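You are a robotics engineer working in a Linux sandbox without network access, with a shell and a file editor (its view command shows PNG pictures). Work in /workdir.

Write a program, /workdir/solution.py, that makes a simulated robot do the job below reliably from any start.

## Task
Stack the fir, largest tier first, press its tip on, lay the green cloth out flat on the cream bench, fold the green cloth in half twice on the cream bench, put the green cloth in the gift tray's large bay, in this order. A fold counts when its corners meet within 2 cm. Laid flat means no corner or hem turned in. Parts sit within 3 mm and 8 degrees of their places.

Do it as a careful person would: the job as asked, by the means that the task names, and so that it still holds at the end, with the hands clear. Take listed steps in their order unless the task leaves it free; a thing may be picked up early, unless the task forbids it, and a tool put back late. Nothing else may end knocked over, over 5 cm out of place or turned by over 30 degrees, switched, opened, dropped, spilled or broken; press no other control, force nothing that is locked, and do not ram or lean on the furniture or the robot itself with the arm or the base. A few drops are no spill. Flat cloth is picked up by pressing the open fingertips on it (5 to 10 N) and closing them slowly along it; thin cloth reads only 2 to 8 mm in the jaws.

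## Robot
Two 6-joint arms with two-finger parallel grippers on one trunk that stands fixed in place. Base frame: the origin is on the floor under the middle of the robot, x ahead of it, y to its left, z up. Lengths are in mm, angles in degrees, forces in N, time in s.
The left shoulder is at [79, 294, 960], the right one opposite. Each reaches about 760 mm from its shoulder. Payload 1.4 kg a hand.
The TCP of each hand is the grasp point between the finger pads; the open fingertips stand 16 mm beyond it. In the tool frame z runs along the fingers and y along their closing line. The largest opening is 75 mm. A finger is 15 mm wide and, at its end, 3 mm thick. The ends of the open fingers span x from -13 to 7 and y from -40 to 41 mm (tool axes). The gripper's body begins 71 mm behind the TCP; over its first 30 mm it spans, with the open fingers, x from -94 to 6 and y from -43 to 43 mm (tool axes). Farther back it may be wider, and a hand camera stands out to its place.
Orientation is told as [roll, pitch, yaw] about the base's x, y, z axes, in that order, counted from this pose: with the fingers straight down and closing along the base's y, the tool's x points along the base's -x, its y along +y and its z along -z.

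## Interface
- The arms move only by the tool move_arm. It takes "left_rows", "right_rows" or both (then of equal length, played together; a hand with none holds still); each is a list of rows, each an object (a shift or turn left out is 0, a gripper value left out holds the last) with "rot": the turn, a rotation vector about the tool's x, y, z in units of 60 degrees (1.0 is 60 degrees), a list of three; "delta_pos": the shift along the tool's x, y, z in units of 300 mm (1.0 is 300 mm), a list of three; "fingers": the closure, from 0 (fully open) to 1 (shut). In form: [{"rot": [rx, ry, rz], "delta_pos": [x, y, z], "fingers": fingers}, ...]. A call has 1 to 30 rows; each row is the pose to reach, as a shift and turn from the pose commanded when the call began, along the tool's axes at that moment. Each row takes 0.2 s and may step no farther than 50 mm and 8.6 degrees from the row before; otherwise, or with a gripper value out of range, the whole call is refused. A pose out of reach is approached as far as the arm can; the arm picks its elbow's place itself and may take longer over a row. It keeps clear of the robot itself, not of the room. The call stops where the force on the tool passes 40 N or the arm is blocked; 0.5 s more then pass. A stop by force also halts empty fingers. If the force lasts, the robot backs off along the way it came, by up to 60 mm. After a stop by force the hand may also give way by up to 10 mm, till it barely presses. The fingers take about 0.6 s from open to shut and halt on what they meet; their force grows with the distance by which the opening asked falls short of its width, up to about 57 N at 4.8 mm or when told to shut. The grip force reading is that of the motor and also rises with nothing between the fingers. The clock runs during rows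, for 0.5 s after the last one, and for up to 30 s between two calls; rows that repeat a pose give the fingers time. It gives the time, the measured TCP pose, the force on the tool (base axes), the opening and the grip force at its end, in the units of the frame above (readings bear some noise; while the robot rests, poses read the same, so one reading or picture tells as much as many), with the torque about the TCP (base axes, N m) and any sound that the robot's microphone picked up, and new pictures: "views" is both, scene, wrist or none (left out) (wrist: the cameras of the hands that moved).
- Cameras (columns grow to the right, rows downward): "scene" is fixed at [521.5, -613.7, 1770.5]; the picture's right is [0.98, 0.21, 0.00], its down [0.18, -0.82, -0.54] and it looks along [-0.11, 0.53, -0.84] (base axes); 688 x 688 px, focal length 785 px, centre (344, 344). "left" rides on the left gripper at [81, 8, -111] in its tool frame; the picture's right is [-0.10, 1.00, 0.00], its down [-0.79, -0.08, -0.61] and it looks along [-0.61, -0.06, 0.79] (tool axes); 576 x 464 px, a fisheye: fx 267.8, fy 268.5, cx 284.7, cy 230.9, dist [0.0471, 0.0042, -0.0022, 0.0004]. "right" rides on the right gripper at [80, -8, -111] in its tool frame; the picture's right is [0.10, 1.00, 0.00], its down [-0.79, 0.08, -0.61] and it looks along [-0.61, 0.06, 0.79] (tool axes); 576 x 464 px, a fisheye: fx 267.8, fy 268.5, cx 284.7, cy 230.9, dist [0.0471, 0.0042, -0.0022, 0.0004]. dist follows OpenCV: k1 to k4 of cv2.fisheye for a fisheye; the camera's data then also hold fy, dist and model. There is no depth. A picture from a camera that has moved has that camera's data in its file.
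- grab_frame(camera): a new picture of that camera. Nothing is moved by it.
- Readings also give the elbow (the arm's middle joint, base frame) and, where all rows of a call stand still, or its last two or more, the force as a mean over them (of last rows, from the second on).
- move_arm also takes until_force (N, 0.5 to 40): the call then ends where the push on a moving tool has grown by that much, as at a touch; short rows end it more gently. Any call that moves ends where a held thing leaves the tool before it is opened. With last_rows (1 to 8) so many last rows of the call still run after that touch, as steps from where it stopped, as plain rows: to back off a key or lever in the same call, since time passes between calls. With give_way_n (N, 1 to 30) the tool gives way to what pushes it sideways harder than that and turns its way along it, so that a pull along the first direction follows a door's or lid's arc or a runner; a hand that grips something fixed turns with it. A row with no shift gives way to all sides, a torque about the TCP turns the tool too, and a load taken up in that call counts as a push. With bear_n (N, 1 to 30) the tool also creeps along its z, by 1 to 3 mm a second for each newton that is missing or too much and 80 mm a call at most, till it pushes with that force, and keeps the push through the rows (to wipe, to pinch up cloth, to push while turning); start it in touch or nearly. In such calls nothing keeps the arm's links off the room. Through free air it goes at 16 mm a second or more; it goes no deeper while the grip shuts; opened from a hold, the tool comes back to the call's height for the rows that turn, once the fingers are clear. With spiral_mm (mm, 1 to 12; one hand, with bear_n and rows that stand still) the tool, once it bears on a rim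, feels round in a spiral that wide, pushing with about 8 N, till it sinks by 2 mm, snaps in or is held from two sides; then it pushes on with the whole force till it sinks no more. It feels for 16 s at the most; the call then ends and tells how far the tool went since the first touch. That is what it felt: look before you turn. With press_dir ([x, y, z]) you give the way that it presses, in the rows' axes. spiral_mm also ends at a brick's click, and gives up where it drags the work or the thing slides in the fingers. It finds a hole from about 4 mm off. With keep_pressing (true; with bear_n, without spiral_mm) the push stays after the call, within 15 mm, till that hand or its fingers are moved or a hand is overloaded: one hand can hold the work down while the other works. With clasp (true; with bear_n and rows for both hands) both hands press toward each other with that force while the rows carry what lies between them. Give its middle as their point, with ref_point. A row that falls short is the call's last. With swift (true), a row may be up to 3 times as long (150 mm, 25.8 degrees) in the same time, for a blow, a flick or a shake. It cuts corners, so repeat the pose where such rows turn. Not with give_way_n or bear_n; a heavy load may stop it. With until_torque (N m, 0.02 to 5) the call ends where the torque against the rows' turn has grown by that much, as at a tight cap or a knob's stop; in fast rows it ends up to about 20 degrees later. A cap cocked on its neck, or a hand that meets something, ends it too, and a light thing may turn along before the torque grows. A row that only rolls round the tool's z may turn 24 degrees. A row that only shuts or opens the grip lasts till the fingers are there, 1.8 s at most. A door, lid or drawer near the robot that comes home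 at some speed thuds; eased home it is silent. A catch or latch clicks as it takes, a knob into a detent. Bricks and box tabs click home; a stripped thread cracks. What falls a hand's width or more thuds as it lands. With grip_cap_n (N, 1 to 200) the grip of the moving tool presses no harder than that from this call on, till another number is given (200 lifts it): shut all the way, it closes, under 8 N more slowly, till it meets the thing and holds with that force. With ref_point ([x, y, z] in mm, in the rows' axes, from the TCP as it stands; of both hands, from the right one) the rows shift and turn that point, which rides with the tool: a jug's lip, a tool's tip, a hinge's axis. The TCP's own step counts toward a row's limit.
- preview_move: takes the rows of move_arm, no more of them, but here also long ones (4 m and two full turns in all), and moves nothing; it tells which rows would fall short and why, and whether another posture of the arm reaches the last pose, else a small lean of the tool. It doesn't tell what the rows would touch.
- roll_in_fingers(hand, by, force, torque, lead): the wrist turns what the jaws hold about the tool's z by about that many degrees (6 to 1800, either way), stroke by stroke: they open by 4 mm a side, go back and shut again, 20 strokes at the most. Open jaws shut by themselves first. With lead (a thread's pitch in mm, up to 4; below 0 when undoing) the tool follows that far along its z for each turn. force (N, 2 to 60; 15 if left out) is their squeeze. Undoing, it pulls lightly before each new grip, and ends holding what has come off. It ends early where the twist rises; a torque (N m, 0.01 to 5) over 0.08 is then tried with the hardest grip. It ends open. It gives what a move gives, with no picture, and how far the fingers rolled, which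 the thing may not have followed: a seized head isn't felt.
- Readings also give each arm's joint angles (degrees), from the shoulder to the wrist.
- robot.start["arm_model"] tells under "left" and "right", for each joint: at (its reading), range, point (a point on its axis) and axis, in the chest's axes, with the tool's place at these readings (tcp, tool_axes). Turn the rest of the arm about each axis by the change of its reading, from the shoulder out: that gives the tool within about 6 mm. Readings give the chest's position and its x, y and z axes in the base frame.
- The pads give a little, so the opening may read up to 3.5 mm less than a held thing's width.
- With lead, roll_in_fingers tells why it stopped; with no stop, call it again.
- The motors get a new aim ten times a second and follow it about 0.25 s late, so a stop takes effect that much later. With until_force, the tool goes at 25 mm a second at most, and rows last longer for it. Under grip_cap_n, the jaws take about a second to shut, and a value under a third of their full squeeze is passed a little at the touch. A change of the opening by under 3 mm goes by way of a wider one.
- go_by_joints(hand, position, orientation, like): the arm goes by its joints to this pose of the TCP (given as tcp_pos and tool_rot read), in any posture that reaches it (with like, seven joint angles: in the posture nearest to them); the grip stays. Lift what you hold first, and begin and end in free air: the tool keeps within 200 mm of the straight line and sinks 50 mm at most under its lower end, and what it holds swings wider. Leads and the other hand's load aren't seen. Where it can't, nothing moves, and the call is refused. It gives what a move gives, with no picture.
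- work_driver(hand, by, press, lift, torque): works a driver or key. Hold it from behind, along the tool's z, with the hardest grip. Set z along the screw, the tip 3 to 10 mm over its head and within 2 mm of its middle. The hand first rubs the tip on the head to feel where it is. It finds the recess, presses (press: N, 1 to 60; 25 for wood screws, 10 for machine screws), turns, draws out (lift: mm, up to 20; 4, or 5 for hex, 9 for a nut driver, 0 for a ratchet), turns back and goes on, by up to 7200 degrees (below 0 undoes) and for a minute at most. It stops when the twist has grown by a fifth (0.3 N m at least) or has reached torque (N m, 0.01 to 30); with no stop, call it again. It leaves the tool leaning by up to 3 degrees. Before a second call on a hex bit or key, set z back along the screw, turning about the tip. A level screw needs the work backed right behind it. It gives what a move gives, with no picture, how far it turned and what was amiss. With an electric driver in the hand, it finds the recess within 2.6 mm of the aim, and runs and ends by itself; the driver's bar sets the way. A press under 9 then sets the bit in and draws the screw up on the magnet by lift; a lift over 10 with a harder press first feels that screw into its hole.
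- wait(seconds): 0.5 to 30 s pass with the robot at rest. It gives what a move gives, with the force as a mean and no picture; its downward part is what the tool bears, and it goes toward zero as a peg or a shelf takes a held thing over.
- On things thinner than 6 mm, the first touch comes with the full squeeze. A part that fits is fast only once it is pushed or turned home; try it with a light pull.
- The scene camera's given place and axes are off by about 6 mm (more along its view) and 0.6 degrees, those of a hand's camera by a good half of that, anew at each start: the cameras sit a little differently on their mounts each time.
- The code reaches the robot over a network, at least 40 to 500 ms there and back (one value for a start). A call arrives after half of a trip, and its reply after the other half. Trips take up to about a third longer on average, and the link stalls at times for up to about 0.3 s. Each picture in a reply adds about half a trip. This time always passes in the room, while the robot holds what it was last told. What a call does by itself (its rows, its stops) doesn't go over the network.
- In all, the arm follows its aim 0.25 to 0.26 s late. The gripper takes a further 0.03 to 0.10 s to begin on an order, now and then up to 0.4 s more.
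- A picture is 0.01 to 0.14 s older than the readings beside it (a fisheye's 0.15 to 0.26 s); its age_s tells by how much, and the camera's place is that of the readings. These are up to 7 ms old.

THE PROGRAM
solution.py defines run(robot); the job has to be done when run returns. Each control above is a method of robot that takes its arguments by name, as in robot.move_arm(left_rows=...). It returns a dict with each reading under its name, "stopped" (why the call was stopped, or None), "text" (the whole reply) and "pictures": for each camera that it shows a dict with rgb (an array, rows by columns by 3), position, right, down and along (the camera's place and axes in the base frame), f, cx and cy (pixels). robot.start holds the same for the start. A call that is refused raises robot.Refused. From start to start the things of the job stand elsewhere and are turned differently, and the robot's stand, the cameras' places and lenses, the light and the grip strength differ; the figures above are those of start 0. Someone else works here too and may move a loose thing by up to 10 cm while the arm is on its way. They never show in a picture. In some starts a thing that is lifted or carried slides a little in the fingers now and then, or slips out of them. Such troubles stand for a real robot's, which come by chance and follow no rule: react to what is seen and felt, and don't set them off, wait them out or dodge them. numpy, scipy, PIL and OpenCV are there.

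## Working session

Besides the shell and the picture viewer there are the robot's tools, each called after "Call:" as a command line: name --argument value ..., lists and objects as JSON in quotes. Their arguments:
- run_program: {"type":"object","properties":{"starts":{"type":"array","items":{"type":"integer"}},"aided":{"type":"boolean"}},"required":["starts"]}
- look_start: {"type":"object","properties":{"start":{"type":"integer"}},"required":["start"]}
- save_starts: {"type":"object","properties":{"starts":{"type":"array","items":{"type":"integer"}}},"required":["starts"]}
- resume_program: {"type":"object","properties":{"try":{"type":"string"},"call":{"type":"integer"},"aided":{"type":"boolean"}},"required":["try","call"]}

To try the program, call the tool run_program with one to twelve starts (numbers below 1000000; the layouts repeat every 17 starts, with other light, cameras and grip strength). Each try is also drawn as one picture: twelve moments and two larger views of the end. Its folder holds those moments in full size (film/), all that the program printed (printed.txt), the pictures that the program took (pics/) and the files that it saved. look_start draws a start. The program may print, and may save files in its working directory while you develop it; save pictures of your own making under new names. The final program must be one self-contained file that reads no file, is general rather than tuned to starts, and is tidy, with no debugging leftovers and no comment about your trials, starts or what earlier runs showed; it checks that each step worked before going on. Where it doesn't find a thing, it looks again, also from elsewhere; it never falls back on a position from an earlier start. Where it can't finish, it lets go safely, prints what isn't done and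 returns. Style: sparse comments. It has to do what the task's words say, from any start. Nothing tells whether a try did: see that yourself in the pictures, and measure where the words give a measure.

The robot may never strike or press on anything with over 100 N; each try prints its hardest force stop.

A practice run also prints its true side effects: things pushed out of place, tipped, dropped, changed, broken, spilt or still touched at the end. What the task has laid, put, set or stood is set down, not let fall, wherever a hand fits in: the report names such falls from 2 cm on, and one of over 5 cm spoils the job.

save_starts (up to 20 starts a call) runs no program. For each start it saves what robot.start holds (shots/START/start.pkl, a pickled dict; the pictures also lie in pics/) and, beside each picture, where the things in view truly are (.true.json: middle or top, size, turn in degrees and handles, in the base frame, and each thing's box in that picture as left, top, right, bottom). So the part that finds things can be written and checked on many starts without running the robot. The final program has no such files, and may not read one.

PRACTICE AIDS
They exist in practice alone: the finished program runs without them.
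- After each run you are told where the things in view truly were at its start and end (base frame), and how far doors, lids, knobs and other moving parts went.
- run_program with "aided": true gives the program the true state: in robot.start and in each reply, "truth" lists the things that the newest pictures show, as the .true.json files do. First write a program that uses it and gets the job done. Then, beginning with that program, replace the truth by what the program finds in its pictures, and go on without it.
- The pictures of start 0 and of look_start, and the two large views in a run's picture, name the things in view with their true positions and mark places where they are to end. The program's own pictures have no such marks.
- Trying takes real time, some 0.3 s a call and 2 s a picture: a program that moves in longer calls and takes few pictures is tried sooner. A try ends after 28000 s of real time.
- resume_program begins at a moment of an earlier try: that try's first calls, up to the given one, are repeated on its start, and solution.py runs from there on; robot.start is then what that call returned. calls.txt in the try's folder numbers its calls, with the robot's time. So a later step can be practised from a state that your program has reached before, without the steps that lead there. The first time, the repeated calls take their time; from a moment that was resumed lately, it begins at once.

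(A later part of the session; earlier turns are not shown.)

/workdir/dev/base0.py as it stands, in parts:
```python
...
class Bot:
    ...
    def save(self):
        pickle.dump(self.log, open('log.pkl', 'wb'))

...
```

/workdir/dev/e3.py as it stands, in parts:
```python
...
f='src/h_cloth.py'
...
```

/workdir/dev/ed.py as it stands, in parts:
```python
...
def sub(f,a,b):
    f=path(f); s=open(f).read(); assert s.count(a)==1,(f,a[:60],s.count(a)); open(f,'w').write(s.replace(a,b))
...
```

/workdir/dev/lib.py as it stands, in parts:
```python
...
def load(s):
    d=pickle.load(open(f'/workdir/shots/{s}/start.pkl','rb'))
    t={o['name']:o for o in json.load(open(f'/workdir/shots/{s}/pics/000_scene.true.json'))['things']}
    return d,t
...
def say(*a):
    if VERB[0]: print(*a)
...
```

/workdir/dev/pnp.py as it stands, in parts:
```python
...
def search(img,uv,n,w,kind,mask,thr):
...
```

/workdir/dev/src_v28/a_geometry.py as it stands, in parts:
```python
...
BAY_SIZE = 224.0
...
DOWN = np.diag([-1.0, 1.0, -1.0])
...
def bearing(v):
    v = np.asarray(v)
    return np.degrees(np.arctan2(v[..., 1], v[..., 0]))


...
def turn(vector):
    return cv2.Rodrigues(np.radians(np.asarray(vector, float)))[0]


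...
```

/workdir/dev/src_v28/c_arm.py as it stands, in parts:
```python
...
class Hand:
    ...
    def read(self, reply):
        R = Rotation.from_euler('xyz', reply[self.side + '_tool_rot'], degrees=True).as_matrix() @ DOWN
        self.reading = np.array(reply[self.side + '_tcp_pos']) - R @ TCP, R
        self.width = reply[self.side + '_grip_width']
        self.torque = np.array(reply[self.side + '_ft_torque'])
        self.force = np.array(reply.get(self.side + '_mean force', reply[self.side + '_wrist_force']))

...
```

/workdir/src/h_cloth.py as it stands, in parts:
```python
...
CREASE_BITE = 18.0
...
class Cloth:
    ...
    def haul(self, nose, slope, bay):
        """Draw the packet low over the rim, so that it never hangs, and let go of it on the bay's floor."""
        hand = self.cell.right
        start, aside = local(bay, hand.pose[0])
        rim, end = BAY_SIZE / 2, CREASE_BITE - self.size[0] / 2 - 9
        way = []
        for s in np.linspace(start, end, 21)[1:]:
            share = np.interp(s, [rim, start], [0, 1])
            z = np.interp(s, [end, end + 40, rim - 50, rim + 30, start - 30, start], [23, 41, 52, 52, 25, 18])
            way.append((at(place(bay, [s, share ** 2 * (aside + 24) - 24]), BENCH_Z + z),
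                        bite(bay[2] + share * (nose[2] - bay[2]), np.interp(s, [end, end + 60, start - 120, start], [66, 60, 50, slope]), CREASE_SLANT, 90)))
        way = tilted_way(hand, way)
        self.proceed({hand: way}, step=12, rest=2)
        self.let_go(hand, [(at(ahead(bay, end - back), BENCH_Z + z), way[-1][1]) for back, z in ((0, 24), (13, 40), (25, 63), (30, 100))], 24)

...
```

View /workdir/dev/a.jpg

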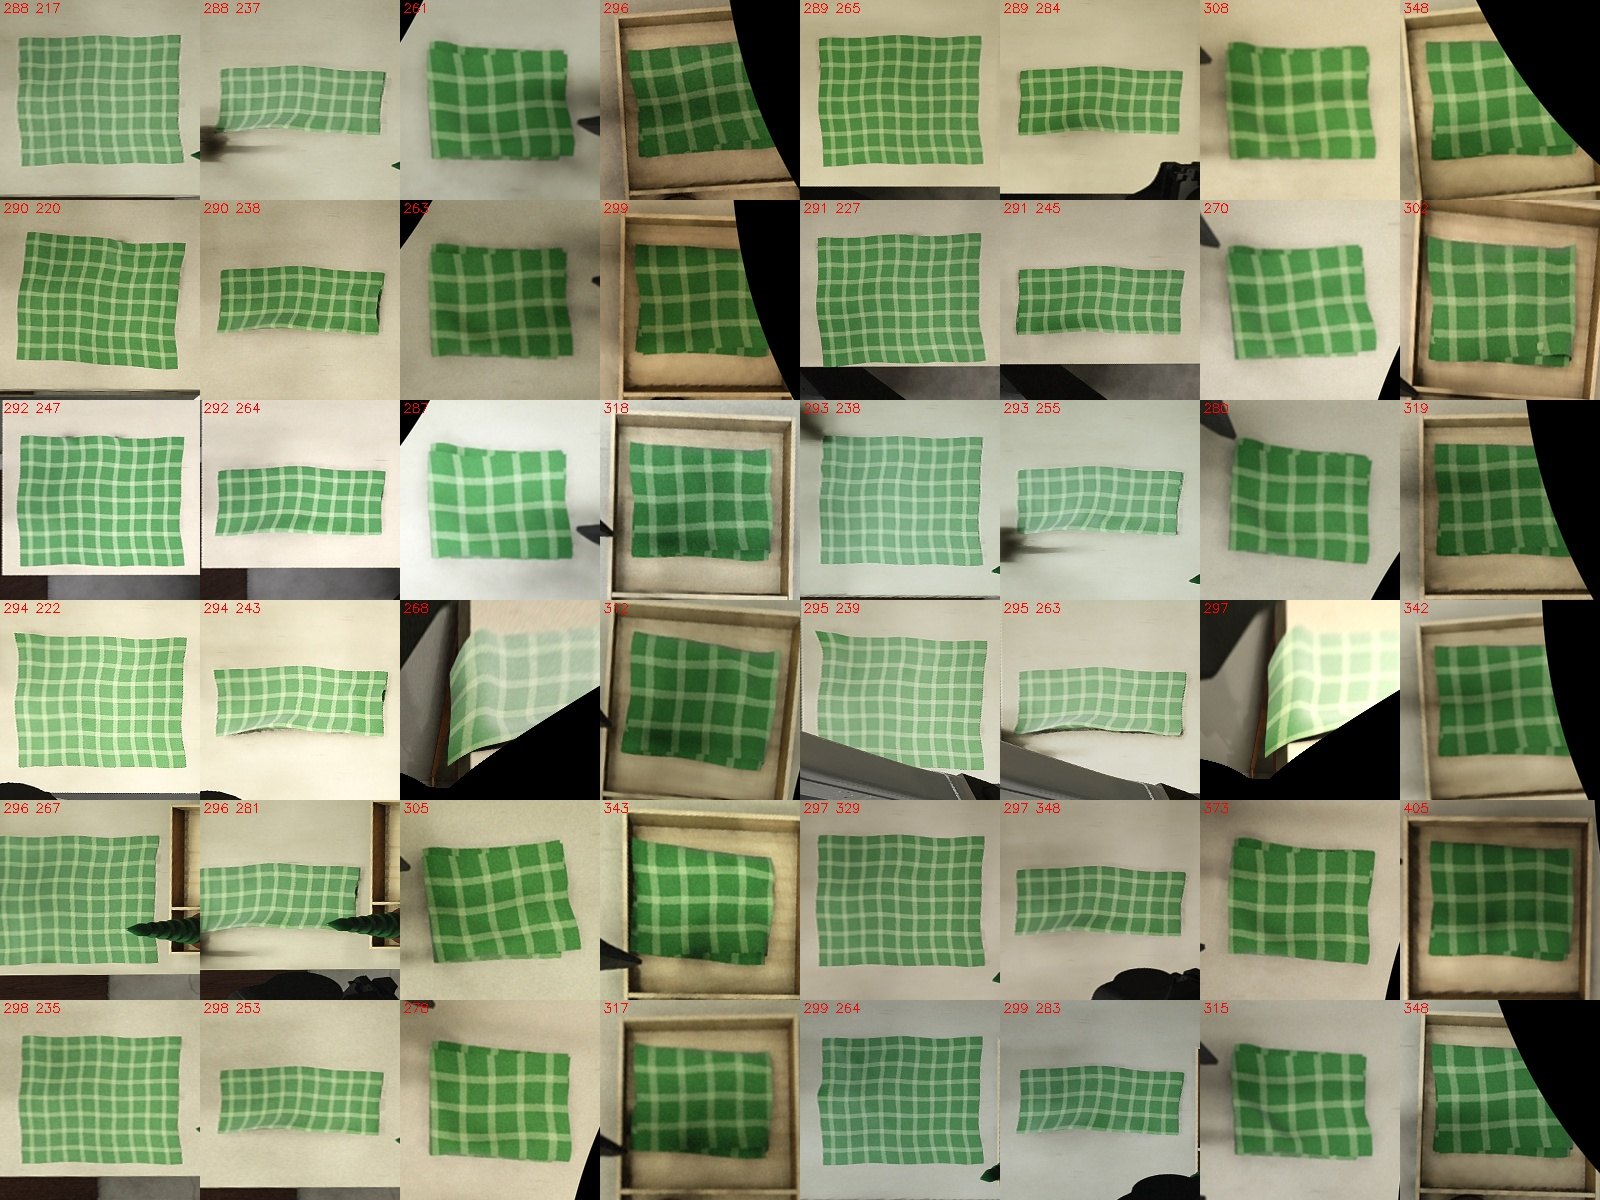

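View /workdir/runs/073_start297/film.png

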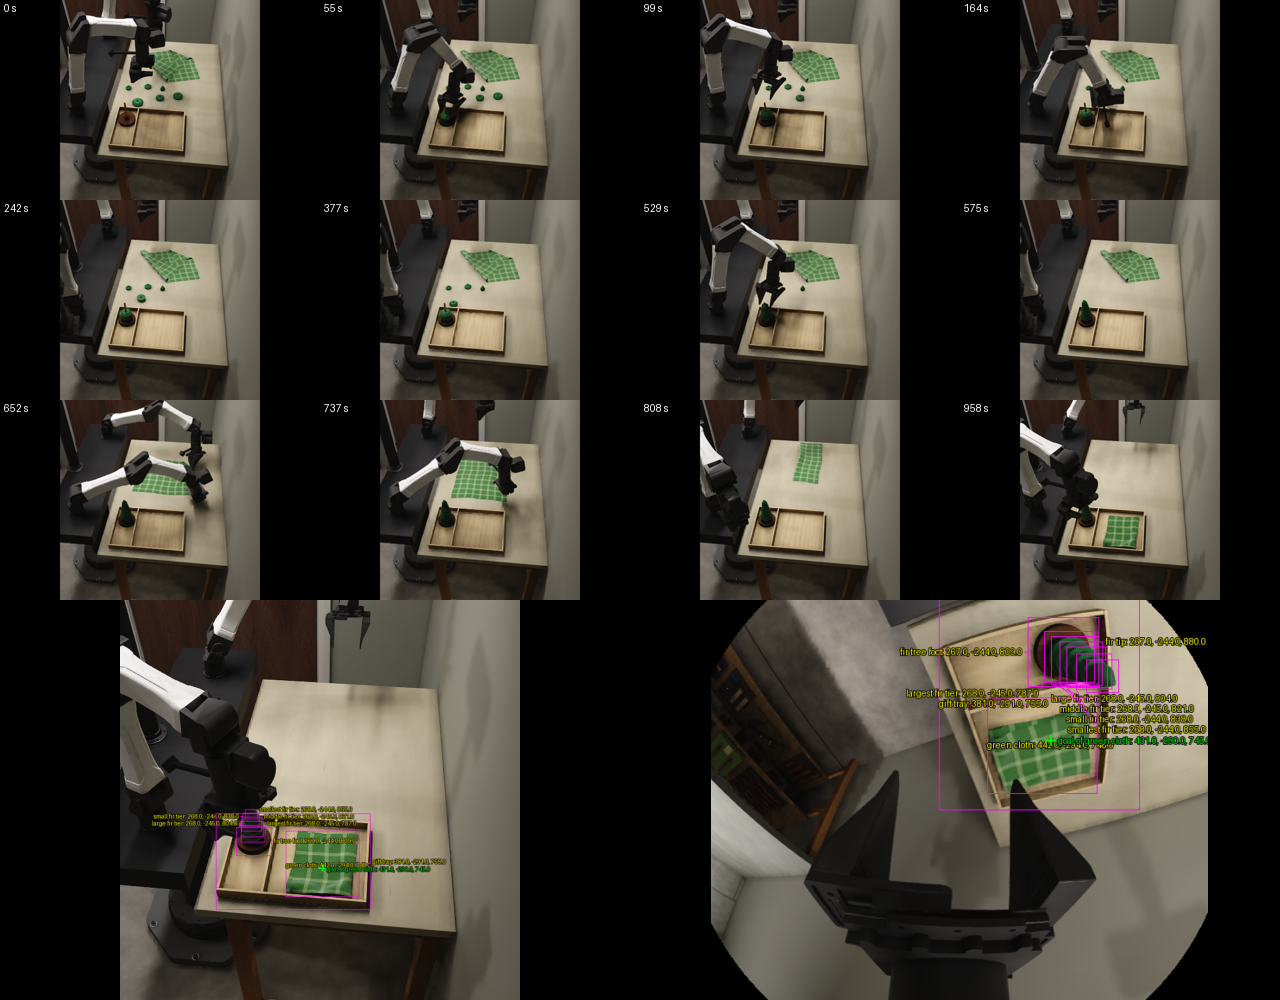

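```bash
cd /workdir/dev; cat x18.py | head -40; cat xlib.py | head -70; ls ../runs/069_start245; tail -25 ../runs/069_start245/say.txt | cut -c1-220; grep -n "#dev" ../src/h_cloth.py | tail -14 | cut -c1-200
```

```text
_carry = Cloth.carry
def carry(self, up, down, away):
    wrist(self.cell, self.cell.left, 'shut')
    return _carry(self, up, down, away)
Cloth.carry = carry
CAMS = {0: [521.5, -613.7, 1770.5], 1: [372.6, -1211.0, 1659.7], 2: [624.9, -1571.3, 1806.6], 3: [464.9, -1012.9, 1949.3], 4: [541.3, 654.4, 1662.6], 5: [495.0, 741.3, 1519.6], 6: [213.9, -777.4, 1666.1], 7: [552.3, 870.9, 1549.3], 8: [58.1, 837.9, 1484.3], 9: [291.2, -887.2, 1470.5], 10: [572.0, 682.7, 1718.8], 11: [458.2, -754.1, 1652.9], 12: [675.0, 655.3, 1686.7], 13: [506.8, 692.4, 1680.7], 14: [335.0, -895.3, 1414.1], 15: [661.9, -830.5, 1424.7], 16: [613.0, 672.9, 1626.8], 22: [85.1, -712.2, 1690.9], 39: [486.9, -1230.2, 1707.0], 56: [-91.2, -1307.6, 2136.5], 73: [-97.4, -837.8, 1449.9], 90: [569.4, -1301.0, 1577.3], 107: [-257.2, -1306.9, 2057.9], 124: [-84.1, -1197.5, 1610.6], 141: [-38.8, -874.2, 1444.6], 158: [-80.6, -831.1, 1473.8], 175: [273.8, -999.3, 1409.9], 192: [446.2, -939.5, 1515.1]}
def start_no(robot):
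    return min(CAMS, key=lambda s: norm(np.array(CAMS[s]) - robot.start['pictures']['scene']['position']))
def setup(robot, hands=('left', 'right')):
    cell = Cell(robot); cell.learn_room()
    g = robot.truth['gift tray']; tg = np.array([*g['centre'][:2], 0]); cell.W = lambda p: place(cell.tray, local(tg, p))
    cell.post = cell.W(np.array(tg[:2]) + [-115, 50])
    for h in hands: cell.warm_up(getattr(cell, h))
    return cell
def look(cell, tag, aside=True):
    if aside: view = cell.overlook(cell.bench_points())
    else:
        cell.reply = {'pictures': {}}; view = View(cell.picture('scene')).posed(cell.camera.t, cell.camera.R)
    t = cell.robot.truth['green cloth']; P = cell.W(t['own_corners'])
    say('LOOK', tag, np.round(at(P, np.array(t['own_corners'])[:, 2])).astype(int).tolist(), t['lies_open'], t['top_z']); stash(cell, tag, view, corners=P)
    return P
def on_cloth(xy, z, R):
    return at(xy, z + 1) - lowest_corner(R) * [0.6 * (abs(R[2, 0]) > 0.05)] * [1, 1, 0] - lowest_corner(R) * UP, R
def jaws(cell, hand, stations, prefer=0):
    best = -1e9, None
    for flip in (90, -90):
        for lean in range(-25, 41, 5):
            poses = [on_cloth(xy, z, attitude(b + flip, lean)) for xy, z, b in stations]
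            spare = min(slack(hand.side, *hand.as_read(*pose)) for pose in poses)
            room = min(cell.clearance(hand, *pose, 75, alone=True) for pose in poses)
            merit = 0.4 * min(spare, 12) + 5 * min(spare, 0) + min(room, 15) - 0.15 * abs(lean - prefer)
            if merit > best[0]: best = merit, [R for _, R in poses], flip, lean, spare, room
    say('jaws', hand.side, best[2:])
    return best[1]
def hover(cell, hand, xy, R, gap=75):
    cell.travel(hand, *on_cloth(xy, BENCH_Z + 55, R), gap, views='wrist')
    stash(cell, 'hover', cell.glance(hand))
def pinch(cell, spots, gap, force, rows=6, shift=None):
    cell.follow({h: [(*on_cloth(xy, BENCH_Z + 35, R), gap)] for h, (xy, R) in spots.items()})
    aims = cell.press({h: on_cloth(xy, BENCH_Z, R) for h, (xy, R) in spots.items()}, force)
    cell.follow({h: [(*h.pushing(p + (0 if shift is None else t * at(shift[h], 0.)), R, force), gap * (1 - t)) for t in np.linspace(0, 1, rows + 1)[1:]] for h, (p, R) in aims.items()}, rest=1)
    say('PINCH', [h.width for h in spots])
def wrist(cell, hand, tag):
    view = hand.eye(cell.picture(hand.side)); view.hand = hand.pose; stash(cell, tag, view)
VAR = dict(y0=20, drapes=4, turn=20, most=95, gap=50, taut=0, reach=50, arc=0.42, over=29, less=6, mid=90, open=16,
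           land=[(-25, 75, 130), (8, 45, 140), (0, 14, 145)], draw=[(0, 4), (20, 6), (42, 10), (50, 70)],
           corner=45, depth=42, lean=-8, side=0, end=0)
def snap(C, tag):
    cell = C.cell; cell.reply = {'pictures': {}}; view = View(cell.picture('scene')).posed(cell.camera.t, cell.camera.R)
    t = cell.robot.truth.get('green cloth'); say('SNAP', tag, t and np.int32(t['own_corners']).tolist())
    stash(cell, tag, view, raw=np.mean([h.pose[0] for h in cell.hands if h.gap < 1] or [cell.right.pose[0]], 0), half=max(C.size) * .5 + 90)
def seen(cloth, view, tag='look'):
    cell = cloth.cell; t = cell.robot.truth.get('green cloth'); S = cloth.sheet; kw = {}
    say('SHEET', S.frame, [round(S.flap()[0])], np.round(norm(S.corners - np.roll(S.corners, -1, 0))), 'area', round(area(S.outline) / np.prod(S.size), 3))
    if t and 'gift tray' in cell.robot.truth:
        tg = np.array([*cell.robot.truth['gift tray']['centre'][:2], 0]); T = np.array(t['own_corners']); kw['corners'] = P = place(cell.tray, local(tg, T))
        say('TRUE', np.round(at(P, T[:, 2])).astype(int).tolist(), t['lies_open'], t['top_z'])
    if view.lens is not None: tag = 'close'
    stash(cell, tag, view, centre=S.frame[:2], polys=[S.corners], half=max(S.size) * 0.5 + 80, **kw)
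def peek(cloth, hand, tag):
    if VAR.get('peek'): wrist(cloth.cell, hand, tag)
def variant(C, name, *values):
    import zlib
    v = values[zlib.crc32((name + str(np.round(C.cell.robot.start['pictures']['scene']['position']))).encode()) // 7 % len(values)]
    say('NOTE', f'{name[:3]}={v}'); return v
def true_part(cell, part):
    t = cell.robot.truth.get('fir tip' if part is TIP else part.name.replace(' tier', ' fir tier'))
    if not t: return None
    tg = np.array([*cell.robot.truth['gift tray']['centre'][:2], 0])
    return at(place(cell.tray, local(tg, t['centre'])), t['centre'][2]), t['tilt']
calls.txt
film
film.png
log.pkl
pics
printed.txt
say.txt
solution.py
stash.pkl
TRUE [[449, 254, 741], [443, 240, 743], [443, 238, 741], [440, 238, 742]] 0.28 765.0
hidden 0
NOTE bay510
nose [518. 53. 85.1] 311.04321671445916 12.29435171534279
  . 341 l t 695.1 n 10 [255.7 391.6 985.5] e [0.9 0.8 0.5] F [1.1 1.7 0.7] w 75.0 
  . 342 r t 700.8 n 25 [516.1 48.6 808.1] e [-1.6 -1.4 0.8] F [-0.3 0.1 0.7] w 54.7 
   glance right 33 / 33 twist [7.1 -20.7 -14.6 -2.3 3.5 -1.2] x [-1.1 0.5 -0.8 0.1 0.4 0.1] sd [4.5 3.5 5.6] [2.5 2.1 1.2]
   shows 43 1.0
  . 343 r t 702.6 n 5 [515.2 49.5 774.3] e [-2.5 -0.4 -0. ] F [-2.6 -0.9 1.5] w 54.7 
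  . 344 r t 704.2 n 5 [516.5 49.9 765.6] e [-2.2 1.4 3.5] F [-2.2 -2. 4.1] w 54.7 
  . 345 r t 709.6 n 24 [519.5 79.6 783.4] e [-0.6 0.7 -0.8] F [-0.8 -0.8 1.2] w 54.7 
  . 346 r t 713.0 n 14 [519.4 71.6 757.8] e [-0.1 0.7 -0.1] F [-0.2 -0.1 0.8] w 3.1 
PINCH [3.1]
  . 348 r t 719.9 n 42 [551.9 -238.4 787.7] e [-1. 1.2 0.2] F [-2.1 0. 0.1] w 3.1 
  . 349 r t 722.9 n 42 [550.9 -341. 763.9] e [-1.5 2.2 0.9] F [-1.1 0.6 0.6] w 3.1 
  . 350 r t 725.9 n 12 [525.8 -373.5 837.3] e [-2.3 -0.4 -2.8] F [1. -0.2 0. ] w 24.5 
  . 351 r t 730.4 n 19 [388. -213.4 949.6] e [-1.3 0.8 1.1] F [-1.2 -0.8 -0.4] w 75.0 
   glance right 176 / 183 twist [0.4 -26.1 2.2 -2.8 2.2 -0.4] x [-0.5 -0.6 -0.3 -0.1 0. -0.2] sd [1.7 1.6 1.5] [0.5 0.5 0.5]
SHEET [535.2 -258.7 88.1] [12] [186. 148. 192. 147.] area 0.976
TRUE [[468, -155, 746], [465, -168, 749], [466, -171, 746], [463, -172, 746]] 0.27 769.0
hidden 19
NOTE bay100
NOTE chk+0+0,12
  . 352 r t 734.9 n 17 [253. -391.4 984.1] e [-1.8 -0.6 -1. ] F [1. -1.2 1.4] w 75.0 
cpu 57.833035554
267:        stash(cell, 'edge', view)  #dev
272:        wrist(cell, hand, 'in')  #dev
287:            say('edge', spot, frame, length, round(short), grip)  #dev
309:        say('grip', inward, -50, q)  #dev
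315:        wrist(self.cell, hand, 'down')  #dev
339:                say('swing', frame, frames[-1], local(frame, spot), round(cost), [h.side for h in ways])  #dev
383:        yaw, slope = VAR.get('pack', (yaw, slope))  #dev
385:            say('NOTE', 'bay%d' % np.abs(local(bay, self.sheet.outline)).max())  #dev
392:            say('nose', nose, distance, aside)  #dev
418:            stash(cell, 'hover', view, outline=self.sheet.outline, gripper=np.packbits(view.gripper))  #dev
435:            say('   torques', np.array(list(torques.values())) * 100)  #dev
444:        say('PINCH', [hand.width for hand in poses])  #dev
464:        snap(self, 'top')  #dev
466:        snap(self, 'landed')  #dev
```

```bash
cd /workdir; dev/build.sh dev/xlib.py dev/x18.py
```

```text
2444 solution.py
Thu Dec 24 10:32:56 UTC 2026
```

Call:
run_program --starts '[279,296,297,313]' --aided true

```text
start 279: the program ran to its end; ended at 768 s after 357 calls; force stops 0; side effects: none; picture: runs/074_start279/film.png
truly, at the start (base frame, mm): largest fir tier middle [641.0, -30.0, 748.0], turned -56.0 degrees; large fir tier middle [544.0, 17.0, 748.0], turned 99.0 degrees; middle fir tier middle [354.0, -75.0, 748.0], turned 154.0 degrees; small fir tier middle [446.0, 55.0, 748.0], turned 50.0 degrees; smallest fir tier middle [513.0, -57.0, 748.0], turned 66.0 degrees; fir tip middle [325.0, 54.0, 755.0], turned -18.0 degrees; green cloth middle [519.0, 316.0, 742.0], its own corners [[353.0, 448.0, 741.0], [595.0, 290.0, 742.0], [705.0, 203.0, 741.0], [567.0, 345.0, 741.0]], 65% lying open; cream bench top [557.0, 55.0, 740.0], turned -90.0 degrees; gift tray's large bay top [532.0, -240.0, 745.0], turned -90.0 degrees; fir tree foot middle [367.0,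 -190.0, 809.0], turned -90.0 degrees; gift tray middle [482.0, -240.0, 755.0], turned -90.0 degrees
truly, at the end (base frame, mm): largest fir tier middle [370.0, -188.0, 787.0], turned -97.0 degrees; large fir tier middle [370.0, -188.0, 804.0], turned 56.0 degrees; middle fir tier middle [370.0, -188.0, 821.0], turned 146.0 degrees; small fir tier middle [370.0, -188.0, 838.0], turned -152.0 degrees; smallest fir tier middle [370.0, -187.0, 855.0], turned 17.0 degrees; fir tip middle [370.0, -187.0, 880.0], turned -64.0 degrees; green cloth middle [547.0, -228.0, 748.0], its own corners [[484.0, -129.0, 746.0], [482.0, -132.0, 746.0], [493.0, -129.0, 749.0], [485.0, -140.0, 749.0]], 28% lying open; cream bench top [557.0, 55.0, 740.0], turned -90.0 degrees; gift tray's large bay top [532.0, -240.0, 745.0], turned -90.0 degrees; fir tree foot middle [370.0, -187.0, 809.0], turned -91.0 degrees; gift tray middle [482.0, -240.0, 755.0], turned -90.0 degrees

start 296: the program ran to its end; ended at 1153 s after 467 calls; force stops 0; side effects: none; picture: runs/074_start296/film.png
truly, at the start (base frame, mm): largest fir tier middle [641.0, -30.0, 748.0], turned -56.0 degrees; large fir tier middle [544.0, 17.0, 748.0], turned 100.0 degrees; middle fir tier middle [354.0, -75.0, 748.0], turned 154.0 degrees; small fir tier middle [446.0, 56.0, 748.0], turned 50.0 degrees; smallest fir tier middle [513.0, -57.0, 748.0], turned 66.0 degrees; fir tip middle [325.0, 54.0, 755.0], turned -18.0 degrees; green cloth middle [519.0, 316.0, 742.0], its own corners [[353.0, 448.0, 741.0], [595.0, 290.0, 742.0], [705.0, 203.0, 741.0], [567.0, 345.0, 741.0]], 65% lying open; cream bench top [557.0, 55.0, 740.0], turned -90.0 degrees; gift tray's large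 bay top [532.0, -240.0, 745.0], turned -90.0 degrees; fir tree foot middle [367.0, -190.0, 809.0], turned -90.0 degrees; gift tray middle [482.0, -240.0, 755.0], turned -90.0 degrees
truly, at the end (base frame, mm): largest fir tier middle [370.0, -189.0, 787.0], turned -67.0 degrees; large fir tier middle [370.0, -189.0, 804.0], turned 45.0 degrees; middle fir tier middle [370.0, -189.0, 821.0], turned 156.0 degrees; small fir tier middle [369.0, -189.0, 838.0], turned -3.0 degrees; smallest fir tier middle [369.0, -189.0, 855.0], turned 27.0 degrees; fir tip middle [369.0, -189.0, 879.0], turned -167.0 degrees; green cloth middle [537.0, -224.0, 748.0], its own corners [[473.0, -129.0, 753.0], [471.0, -129.0, 755.0], [475.0, -130.0, 755.0], [468.0, -141.0, 753.0]], 27% lying open; cream bench top [557.0, 55.0, 740.0], turned -90.0 degrees; gift tray's large bay top [532.0, -240.0, 745.0], turned -90.0 degrees; fir tree foot middle [369.0, -190.0, 809.0], turned -90.0 degrees; gift tray middle [482.0, -240.0, 755.0], turned -90.0 degrees

start 297: the program ran to its end; ended at 688 s after 290 calls; force stops 0; side effects: none; picture: runs/074_start297/film.png
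truly, at the start (base frame, mm): largest fir tier middle [301.0, -116.0, 748.0], turned -109.0 degrees; large fir tier middle [508.0, -49.0, 748.0], turned 95.0 degrees; middle fir tier middle [414.0, -72.0, 748.0], turned 128.0 degrees; small fir tier middle [339.0, 7.0, 748.0], turned 163.0 degrees; smallest fir tier middle [234.0, -13.0, 748.0], turned -100.0 degrees; fir tip middle [421.0, -3.0, 755.0], turned -134.0 degrees; green cloth middle [438.0, 216.0, 742.0], its own corners [[271.0, 347.0, 741.0], [514.0, 191.0, 742.0], [626.0, 105.0, 741.0], [486.0, 245.0, 741.0]], 65% lying open; cream bench top [457.0, 5.0, 740.0], turned -90.0 degrees; gift tray's large bay top [432.0, -290.0, 745.0], turned -90.0 degrees; fir tree foot middle [267.0, -240.0, 809.0], turned -90.0 degrees; gift tray middle [382.0, -290.0, 755.0], turned -90.0 degrees
truly, at the end (base frame, mm): largest fir tier middle [266.0, -243.0, 787.0], turned -75.0 degrees; large fir tier middle [266.0, -243.0, 804.0], turned -115.0 degrees; middle fir tier middle [266.0, -243.0, 821.0], turned 114.0 degrees; small fir tier middle [266.0, -243.0, 838.0], turned 114.0 degrees; smallest fir tier middle [266.0, -243.0, 855.0], turned -66.0 degrees; fir tip middle [266.0, -243.0, 879.0], turned 163.0 degrees; green cloth middle [439.0, -291.0, 748.0], its own corners [[371.0, -198.0, 746.0], [369.0, -200.0, 746.0], [374.0, -200.0, 748.0], [370.0, -205.0, 749.0]], 27% lying open; cream bench top [457.0, 5.0, 740.0], turned -90.0 degrees; gift tray's large bay top [432.0, -290.0, 745.0], turned -90.0 degrees; fir tree foot middle [266.0, -243.0, 809.0], turned -89.0 degrees; gift tray middle [382.0, -290.0, 755.0], turned -90.0 degrees

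start 313: the program ran to its end; ended at 614 s after 291 calls; force stops 0; side effects: none; picture: runs/074_start313/film.png
truly, at the start (base frame, mm): largest fir tier middle [641.0, -30.0, 748.0], turned -56.0 degrees; large fir tier middle [544.0, 17.0, 748.0], turned 99.0 degrees; middle fir tier middle [354.0, -75.0, 748.0], turned 154.0 degrees; small fir tier middle [446.0, 55.0, 748.0], turned 50.0 degrees; smallest fir tier middle [513.0, -57.0, 748.0], turned 66.0 degrees; fir tip middle [325.0, 54.0, 755.0], turned -18.0 degrees; green cloth middle [519.0, 316.0, 742.0], its own corners [[353.0, 448.0, 741.0], [595.0, 290.0, 742.0], [705.0, 203.0, 741.0], [567.0, 345.0, 741.0]], 65% lying open; cream bench top [557.0, 55.0, 740.0], turned -90.0 degrees; gift tray's large bay top [532.0, -240.0, 745.0], turned -90.0 degrees; fir tree foot middle [367.0, -190.0, 809.0], turned -90.0 degrees; gift tray middle [482.0, -240.0, 755.0], turned -90.0 degrees
truly, at the end (base frame, mm): largest fir tier middle [368.0, -195.0, 787.0], turned -33.0 degrees; large fir tier middle [368.0, -195.0, 804.0], turned 67.0 degrees; middle fir tier middle [368.0, -195.0, 821.0], turned 146.0 degrees; small fir tier middle [368.0, -195.0, 838.0], turned -153.0 degrees; smallest fir tier middle [368.0, -195.0, 855.0], turned 27.0 degrees; fir tip middle [367.0, -195.0, 880.0], turned -64.0 degrees; green cloth middle [536.0, -233.0, 748.0], its own corners [[465.0, -141.0, 746.0], [464.0, -143.0, 746.0], [471.0, -140.0, 748.0], [467.0, -151.0, 749.0]], 27% lying open; cream bench top [557.0, 55.0, 740.0], turned -90.0 degrees; gift tray's large bay top [532.0, -240.0, 745.0], turned -90.0 degrees; fir tree foot middle [367.0, -195.0, 809.0], turned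 -90.0 degrees; gift tray middle [482.0, -240.0, 755.0], turned -90.0 degrees
```

```bash
cd /workdir; for s in 279 296 313; do echo == $s; tail -21 runs/074_start$s/say.txt | grep -v "shows\|hidden\|NOTE" | cut -c1-200; done; python3 dev/rep.py 74 600
```

```text
== 279
  . 346 l t 727.0 n 10 [255.5 392.1 982.8] e [0.7 1.2 -2.2] F [0.7 0. 1.4] w 75.0 
  . 347 r t 731.0 n 16 [546.5 115.2 806.9] e [2.2 -0.3 -0.3] F [-3.5 -1.2 1.1] w 54.8 
   glance right 28 / 28 twist [8.6 5.6 -19.2 -2.8 4.1 -0.5] x [0.3 1.1 3.9 0.4 -0.2 0.2] sd [4.3 3.5 5.8] [2.8 2.9 1.9]
  . 348 r t 733.1 n 5 [544.6 116.5 774.7] e [0.3 1. 0.4] F [-1.2 -0.9 1.1] w 54.8 
  . 349 r t 734.8 n 5 [543.5 114.9 765.6] e [-0.1 1.9 3.7] F [-0.7 -1.2 3.1] w 54.5 
  . 350 r t 740.4 n 24 [543.1 145.6 784.4] e [-1.2 1.1 0.1] F [0.6 0.2 0.7] w 54.8 
  . 351 r t 743.9 n 14 [544.1 138.3 760. ] e [-0.2 1.8 2.1] F [0. 0.5 0.7] w 1.8 
PINCH [1.8]
  . 353 r t 751.2 n 43 [561.3 -198.9 788.9] e [0.2 2.2 0.4] F [5. -0.4 -1.2] w 1.8 
  . 354 r t 754.5 n 43 [561.2 -312.2 764.5] e [-0.9 2.1 1.4] F [-3.3 1.3 0.5] w 1.8 
  . 355 r t 757.9 n 12 [539.2 -343.3 839.1] e [1.3 1.1 -0.8] F [5.3 -2.4 -0.5] w 24.5 
  . 356 r t 762.5 n 19 [396.9 -192.4 950.6] e [1.2 1.5 2.1] F [0.1 0. 0.9] w 75.0 
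   glance right 196 / 197 twist [6.9 0.5 1. -3. 2.4 0. ] x [0.3 -0. 0.4 0. -0.2 -0.1] sd [1.7 1.6 1.5] [0.5 0.4 0.5]
SHEET [555.1 -218. 84.1] [6] [187. 155. 189. 145.] area 0.997
TRUE [[489, -119, 746], [487, -122, 746], [498, -119, 749], [490, -130, 749]] 0.28 765.0
  . 357 r t 767.5 n 18 [254.4 -390.7 985.6] e [-0.5 0.1 0.5] F [1.5 -0.7 -0.1] w 75.0 
cpu 54.865554633
== 296
  . 459 r t 1120.2 n 25 [494.2 142.2 783.9] e [1.2 0.7 0.5] F [-1.3 0. 1.5] w 54.8 
  . 460 r t 1124.0 n 14 [493.3 134.3 758.3] e [1.1 0.8 1.1] F [-0.5 -0.3 1.2] w 1.4 
PINCH [1.4]
  . 462 r t 1131.8 n 44 [548.1 -214. 790.4] e [1.6 1.2 1.5] F [-3.5 0.7 -0.1] w 1.2 
  . 463 r t 1135.5 n 44 [549.3 -327.7 764.8] e [1.7 4.2 1.8] F [-1.2 0.5 0.6] w 1.2 
  . 464 r t 1138.9 n 12 [525.1 -362.1 839.7] e [1.2 0. -0.2] F [4.4 -1.6 0.2] w 24.1 
  . 465 r t 1143.7 n 19 [382.8 -206.1 949.2] e [0.4 0.2 0.8] F [0.5 0.3 0.5] w 75.1 
   glance right 181 / 194 twist [-6.8 -16.4 1.2 -2.7 2.2 0.3] x [-0.4 -0.1 -0.4 -0.1 0. -0.1] sd [1.4 1.3 1.2] [0.4 0.4 0.5]
SHEET [531. -230.4 86.3] [18] [191. 149. 186. 147.] area 0.963
TRUE [[463, -136, 753], [461, -136, 755], [465, -137, 755], [458, -148, 753]] 0.27 763.0
  . 466 r t 1146.7 n 6 [397.9 -116.8 950.5] e [0.9 1. 1. ] F [-0.2 0.2 0.4] w 75.1 
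   glance right 160 / 170 twist [-5.9 -19.3 -0.1 -3.4 1.7 0.1] x [-0.8 0.9 -0. -0. 0.1 0.1] sd [1.4 1.5 1.4] [0.5 0.4 0.5]
SHEET [530.8 -230.3 86.4] [6] [190. 150. 187. 147.] area 0.979
TRUE [[463, -136, 753], [461, -136, 755], [465, -137, 755], [458, -148, 753]] 0.27 763.0
  . 467 r t 1152.6 n 19 [256.1 -391.2 984.8] e [1.2 -0.3 -0.2] F [-1.2 -0.3 -0.7] w 75.1 
cpu 87.77097241499999
== 313
  . 283 r t 585.7 n 24 [513.4 104.5 784.8] e [-0.2 -0.2 0.5] F [-0.2 0.2 0.8] w 54.9 
  . 284 r t 589.1 n 14 [513.3 96.3 758.9] e [0.3 -0.4 1. ] F [-0.6 -0.2 1.4] w 2.1 
PINCH [2.1]
  . 286 r t 596.0 n 42 [553.8 -209.2 788.5] e [0.5 1.3 0.9] F [-5.8 1.4 1.2] w 2.1 
  . 287 r t 599.0 n 42 [553.1 -306. 767.9] e [-0.2 6.8 4.9] F [-3.2 2.5 3.1] w 2.1 
  . 288 r t 602.0 n 12 [529.3 -343.7 838.8] e [0.1 -1. -1.2] F [0.4 -0.3 -2. ] w 24.1 
  . 289 r t 606.3 n 18 [455.7 -181.8 948.4] e [-0.4 -0. -1. ] F [2.6 1.9 0.6] w 74.9 
   glance right 181 / 184 twist [-1.5 1.3 1. -2.7 2.7 -0.7] x [-0. 2. -1.2 -0. 0.1 0.2] sd [2.7 2.7 2.7] [0.6 0.5 0.5]
SHEET [536.1 -225.3 87.9] [10] [189. 153. 183. 146.] area 1.013
TRUE [[462, -131, 746], [461, -133, 746], [468, -130, 748], [464, -141, 749]] 0.27 763.0
  . 290 r t 608.7 n 6 [417.6 -106. 949.2] e [-0.4 0. -0.4] F [0.9 1.3 0.7] w 74.9 
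   glance right 168 / 173 twist [1.4 -0.3 -0.7 -3.4 2.1 -0.6] x [-0.5 -0.2 0.9 -0.1 -0. 0. ] sd [1.5 1.6 1.4] [0.6 0.4 0.5]
SHEET [536. -224.4 88. ] [6] [189. 153. 187. 146.] area 1.03
TRUE [[462, -131, 746], [461, -133, 746], [468, -130, 748], [464, -141, 749]] 0.27 763.0
  . 291 r t 613.9 n 19 [254.8 -391.8 984.7] e [-0.1 -1. -0.3] F [0.1 -0.1 1. ] w 74.9 
cpu 47.751109324000005
279 |b RAKE [0.65] |d S [0.64] S [0.65] [0.95] |d S [0.9] [1.0 z5] hol0,-11 |f w1.8/1.8 [5,7] chk-1+4,4 |g [6,8] [6,6] w2.0 <18> chk+2+2,9 |p <18> <16> w1.8 <14> chk+1+0,5
296 |b SLIP RESCUE [0.65] |d S [0.65] S [0.64] [0.95] |d S [0.88] [1.0 z12] stretch17 True [1.0 z6] hol0,-3 |f w1.7/1.7 [3,2] chk+0+1,4 |g [3,2] [4,2] w2.0 <9> chk+6+0,5 |p <9> <10> w1.4 <13> chk+0+0,6
297 |b miss [0.65] |d S [0.65] [0.94] |d S [0.91] [1.0 z15] hol0,-13 |f w1.8/1.8 [2,3] chk-2+2,3 |g [2,3] [2,2] w2.2 <8> chk+3+0,6 |p <6> <7> w2.2 <7> chk-1+0,6
313 |b [0.65] |d S [0.63] S [0.65] [0.95] |d S [0.86] [1.0 z4] hol0,-13 |f w1.8/1.8 [2,6] chk-2+4,3 |g [3,6] w2.1 <11> chk-1+0,6 |p <10> <12> w2.1 <12> chk+5+2,6
```

```bash
cd /workdir/dev; cat > an43.py <<'E'
from lib import *
import re
rows=[]
for r in (67,68,69,71,74):
  for d in sorted(glob.glob(f'/workdir/runs/{r:03d}_start*')):
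    s=int(d.split('start')[-1]); L=open(d+'/say.txt').read().split('\n')
    ks=[i for i,l in enumerate(L) if re.match(r'PINCH \[[\d.]+\]',l)]
    if len(ks)<2: continue
    k=ks[-1]; w=float(L[k][7:-1]); mv=[l for l in L[k+1:k+6] if l.startswith('  .')]
    tr=[l for l in L[k:] if l.startswith('TRUE')]
    if not tr: continue
    m=mv[1]; n=int(m.split()[1]); f=lambda t:np.array(re.search(t+r' \[(.*?)\]',m).group(1).split(),float)
    log=pickle.load(open(d+'/log.pkl','rb'))
    rep=log[n][2]; R=Rotation.from_euler('xyz',rep['right_tool_rot'],degrees=True).as_matrix()@DOWN
    tw=[l for l in L[k:] if 'glance right' in l][0]; tw=np.array(re.search(r'twist \[(.*?)\]',tw).group(1).split(),float); R=turn(tw[3:])@R
    T=[x for e in log[::-1] if isinstance(e[2],dict) for x in [{o['name']:o for o in e[2].get('truth') or []}] if 'green cloth' in x and 'gift tray' in x][0]
    c=np.array(T['green cloth']['centre'][:2])-np.array(T['gift tray']['centre'][:2])-[50,0]
    rows.append([s%17,s,w,*f('e')[1:],*f('F')[1:],bearing([R[1,2],-R[2,2]]),*c,*T['gift tray']['centre'][:2]])
rows=np.array(sorted(rows)); np.save('an43.npy',rows)
for k in np.unique(rows[:,-2:].round(-1),axis=0):
    q=rows[(rows[:,-2:].round(-1)==k).all(1)]; print(k,len(q),'mean',q[:,2:10].mean(0),'dy',q[:,9])
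A=np.column_stack([np.ones(len(rows)),np.minimum(rows[:,2],2.6),rows[:,3]]); x=np.linalg.lstsq(A,rows[:,9],rcond=None)[0]; print(x,(rows[:,9]-A@x).std(),rows[:,9].std())
print(rows[rows[:,9]>8][:,:10])
E
python3 an43.py
```

```text
[ 380. -390.] 3 mean [ 2.6  5.1  3.1  2.5  1.9 64.2  9.   6. ] dy [2. 8. 8.]
[ 380. -340.] 9 mean [ 2.1  7.4  4.7  2.7  3.2 63.8  7.6  3.8] dy [-3.  0.  1.  8.  9.  7.  7.  1.  4.]
[ 380. -290.] 6 mean [ 2.2  5.1  2.9  1.8  2.2 65.1  5.7  2.2] dy [ 0.  4. -1.  3.  6.  1.]
[ 380. -240.] 3 mean [ 2.1  5.4  3.4  1.4  2.5 63.3  3.   2.7] dy [2. 1. 5.]
[ 430. -290.] 12 mean [ 2.2  5.   3.2  1.5  1.9 64.9  4.2  2.4] dy [ 2. -3.  2. -4.  0. 12.  2.  5.  0.  3.  9.  1.]
[ 430. -240.] 4 mean [ 2.8  2.4  1.7  0.9  1.1 67.1  8.  -2. ] dy [-2.  1. -9.  2.]
[ 480. -390.] 3 mean [ 3.   5.5  2.8  1.6  1.9 67.3 15.3 -2.7] dy [-7. -3.  2.]
[ 480. -340.] 3 mean [ 1.8  4.4  1.7  1.9  1.2 64.8  2.3 10.3] dy [15.  7.  9.]
[ 480. -240.] 8 mean [ 2.   4.   2.7  1.3  1.4 66.7  4.4  5.8] dy [ 5.  0. 12. 16.  7. -1.  6.  1.]
[21.  -9.1  0.3] 3.8109451093097104 5.029402209217693
[[  2.  223.    1.4   2.6   1.    2.3   0.2  63.9   3.   15. ]
 [  2.  274.    1.5   5.5   1.2   1.5   1.8  63.3  -1.    9. ]
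 [  4.  242.    2.    8.6   4.9   3.    4.   61.5  14.    9. ]
 [  7.  279.    1.8   2.1   1.4   1.3   0.5  68.5  15.   12. ]
 [  7.  296.    1.4   4.2   1.8   0.5   0.6  67.9   5.   16. ]
 [ 11.  266.    1.8   3.6   4.1   1.2   1.6  66.6   1.   12. ]
 [ 14.  252.    2.1  10.    5.    2.7   3.8  65.    6.    9. ]]
```

```bash
cd /workdir/dev; ls ../runs/073_start297/pics | grep png | sed -n 12,62p | tr '\n' ' '; python3 - <<'E'
import cv2,glob,numpy as np
fs=sorted(glob.glob('/workdir/runs/073_start297/pics/*.png'))[14:50]
ims=[]
for f in fs:
    im=cv2.imread(f)
    im=im[40:340,120:460] if 'scene' not in f else im[200:560,140:548]
    im=cv2.resize(im,(204,180)); cv2.putText(im,f.split('/')[-1][:-4],(3,12),0,.42,(0,0,255),1); ims.append(im)
cv2.imwrite('a.jpg',np.vstack([np.hstack(ims[i:i+6]) for i in range(0,36,6)]))
E
```

```text
044_right.png 046_right.png 057_scene.png 058_right.png 066_right.png 068_right.png 070_right.png 071_right.png 073_right.png 074_right.png 076_right.png 094_scene.png 095_right.png 096_right.png 098_right.png 099_right.png 100_right.png 102_right.png 119_scene.png 120_right.png 121_right.png 123_right.png 124_right.png 125_right.png 126_right.png 149_scene.png 150_right.png 151_right.png 152_right.png 154_right.png 155_right.png 156_right.png 170_scene.png 171_right.png 172_right.png 173_right.png 174_right.png 176_right.png 178_scene.png 179_right.png 181_scene.png 182_right.png 189_right.png 190_right.png 200_scene.png 201_right.png 208_right.png 209_right.png 223_scene.png 224_right.png 230_right.png 
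```

View /workdir/dev/a.jpg

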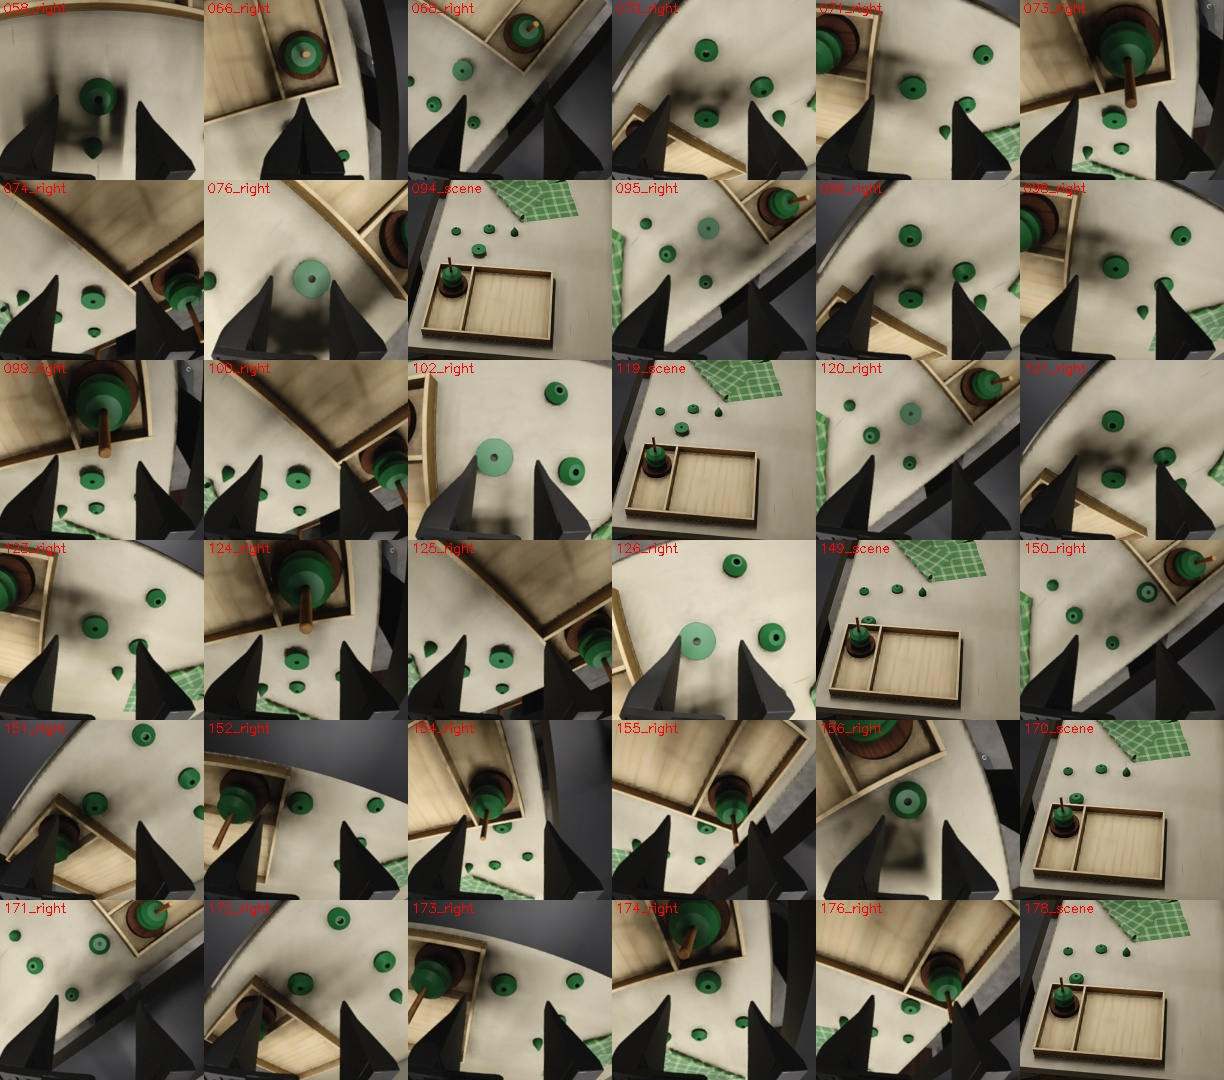

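```bash
cd /workdir/dev; cat ed.py; python3 - <<'E'
from ed import *
sub('h_cloth',"""        rim, end = BAY_SIZE / 2, CREASE_BITE - self.size[0] / 2 - 9
""","""        # Thinly filled jaws hold less of the bulge, so the packet trails farther behind them.
        depth = CREASE_BITE - np.clip(8 * (2.2 - hand.width), 0, 7)
        rim, end = BAY_SIZE / 2, depth - self.size[0] / 2 - 9
""")
sub('h_cloth',"[23, 41, 52, 52, 25, 18]","[26, 42, 52, 52, 25, 18]")
E
grep -n "def rescue" -A20 ../src/e_fir.py
```

```text
def path(f): return '/workdir/'+f if '/' in f else f'/workdir/src/{f}.py'
def sub(f,a,b):
    f=path(f); s=open(f).read(); assert s.count(a)==1,(f,a[:60],s.count(a)); open(f,'w').write(s.replace(a,b))
def between(f,a,b,new):
    f=path(f); s=open(f).read(); assert s.count(a)==1,(f,a,s.count(a)); i=s.index(a); j=s.index(b,i) if b else len(s); open(f,'w').write(s[:i]+new+s[j:])
495:    def rescue(self, part, spot):
496-        """Look for a part that may have fallen near a spot, and see that it stands upright and free on the bench."""
497-        cell = self.cell
498-        say('rescue', part.name, spot)  #dev
499-        for _ in range(6):
500-            pose = self.locate(part, spot)
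501-            if pose is None:
502-                return
503-            spot, tilt = pose[0][:2], angle_between(pose[1][:, 2], UP)
504-            say('LOCATED', pose[0] + pose[1][:, 2] * part.height / 2, round(tilt), true_part(cell, part))  #dev
505-            if tilt < 15 and pose[0][2] < BENCH_Z + 6 and cell.off_tray(spot) > part.radius + 8:
506-                cell.parts[part] = spot
507-                return
508-            spot = self.set_upright(part, *pose)
509-            cell.note_tray(cell.overlook(cell.bench_points()))
510-
511-    def locate(self, part, spot):
512-        """Look at a part from above and from several sides. Returns its base and rotation, or None."""
513-        cell, sightings = self.cell, []
514-
515-        def note(view, reach):
```

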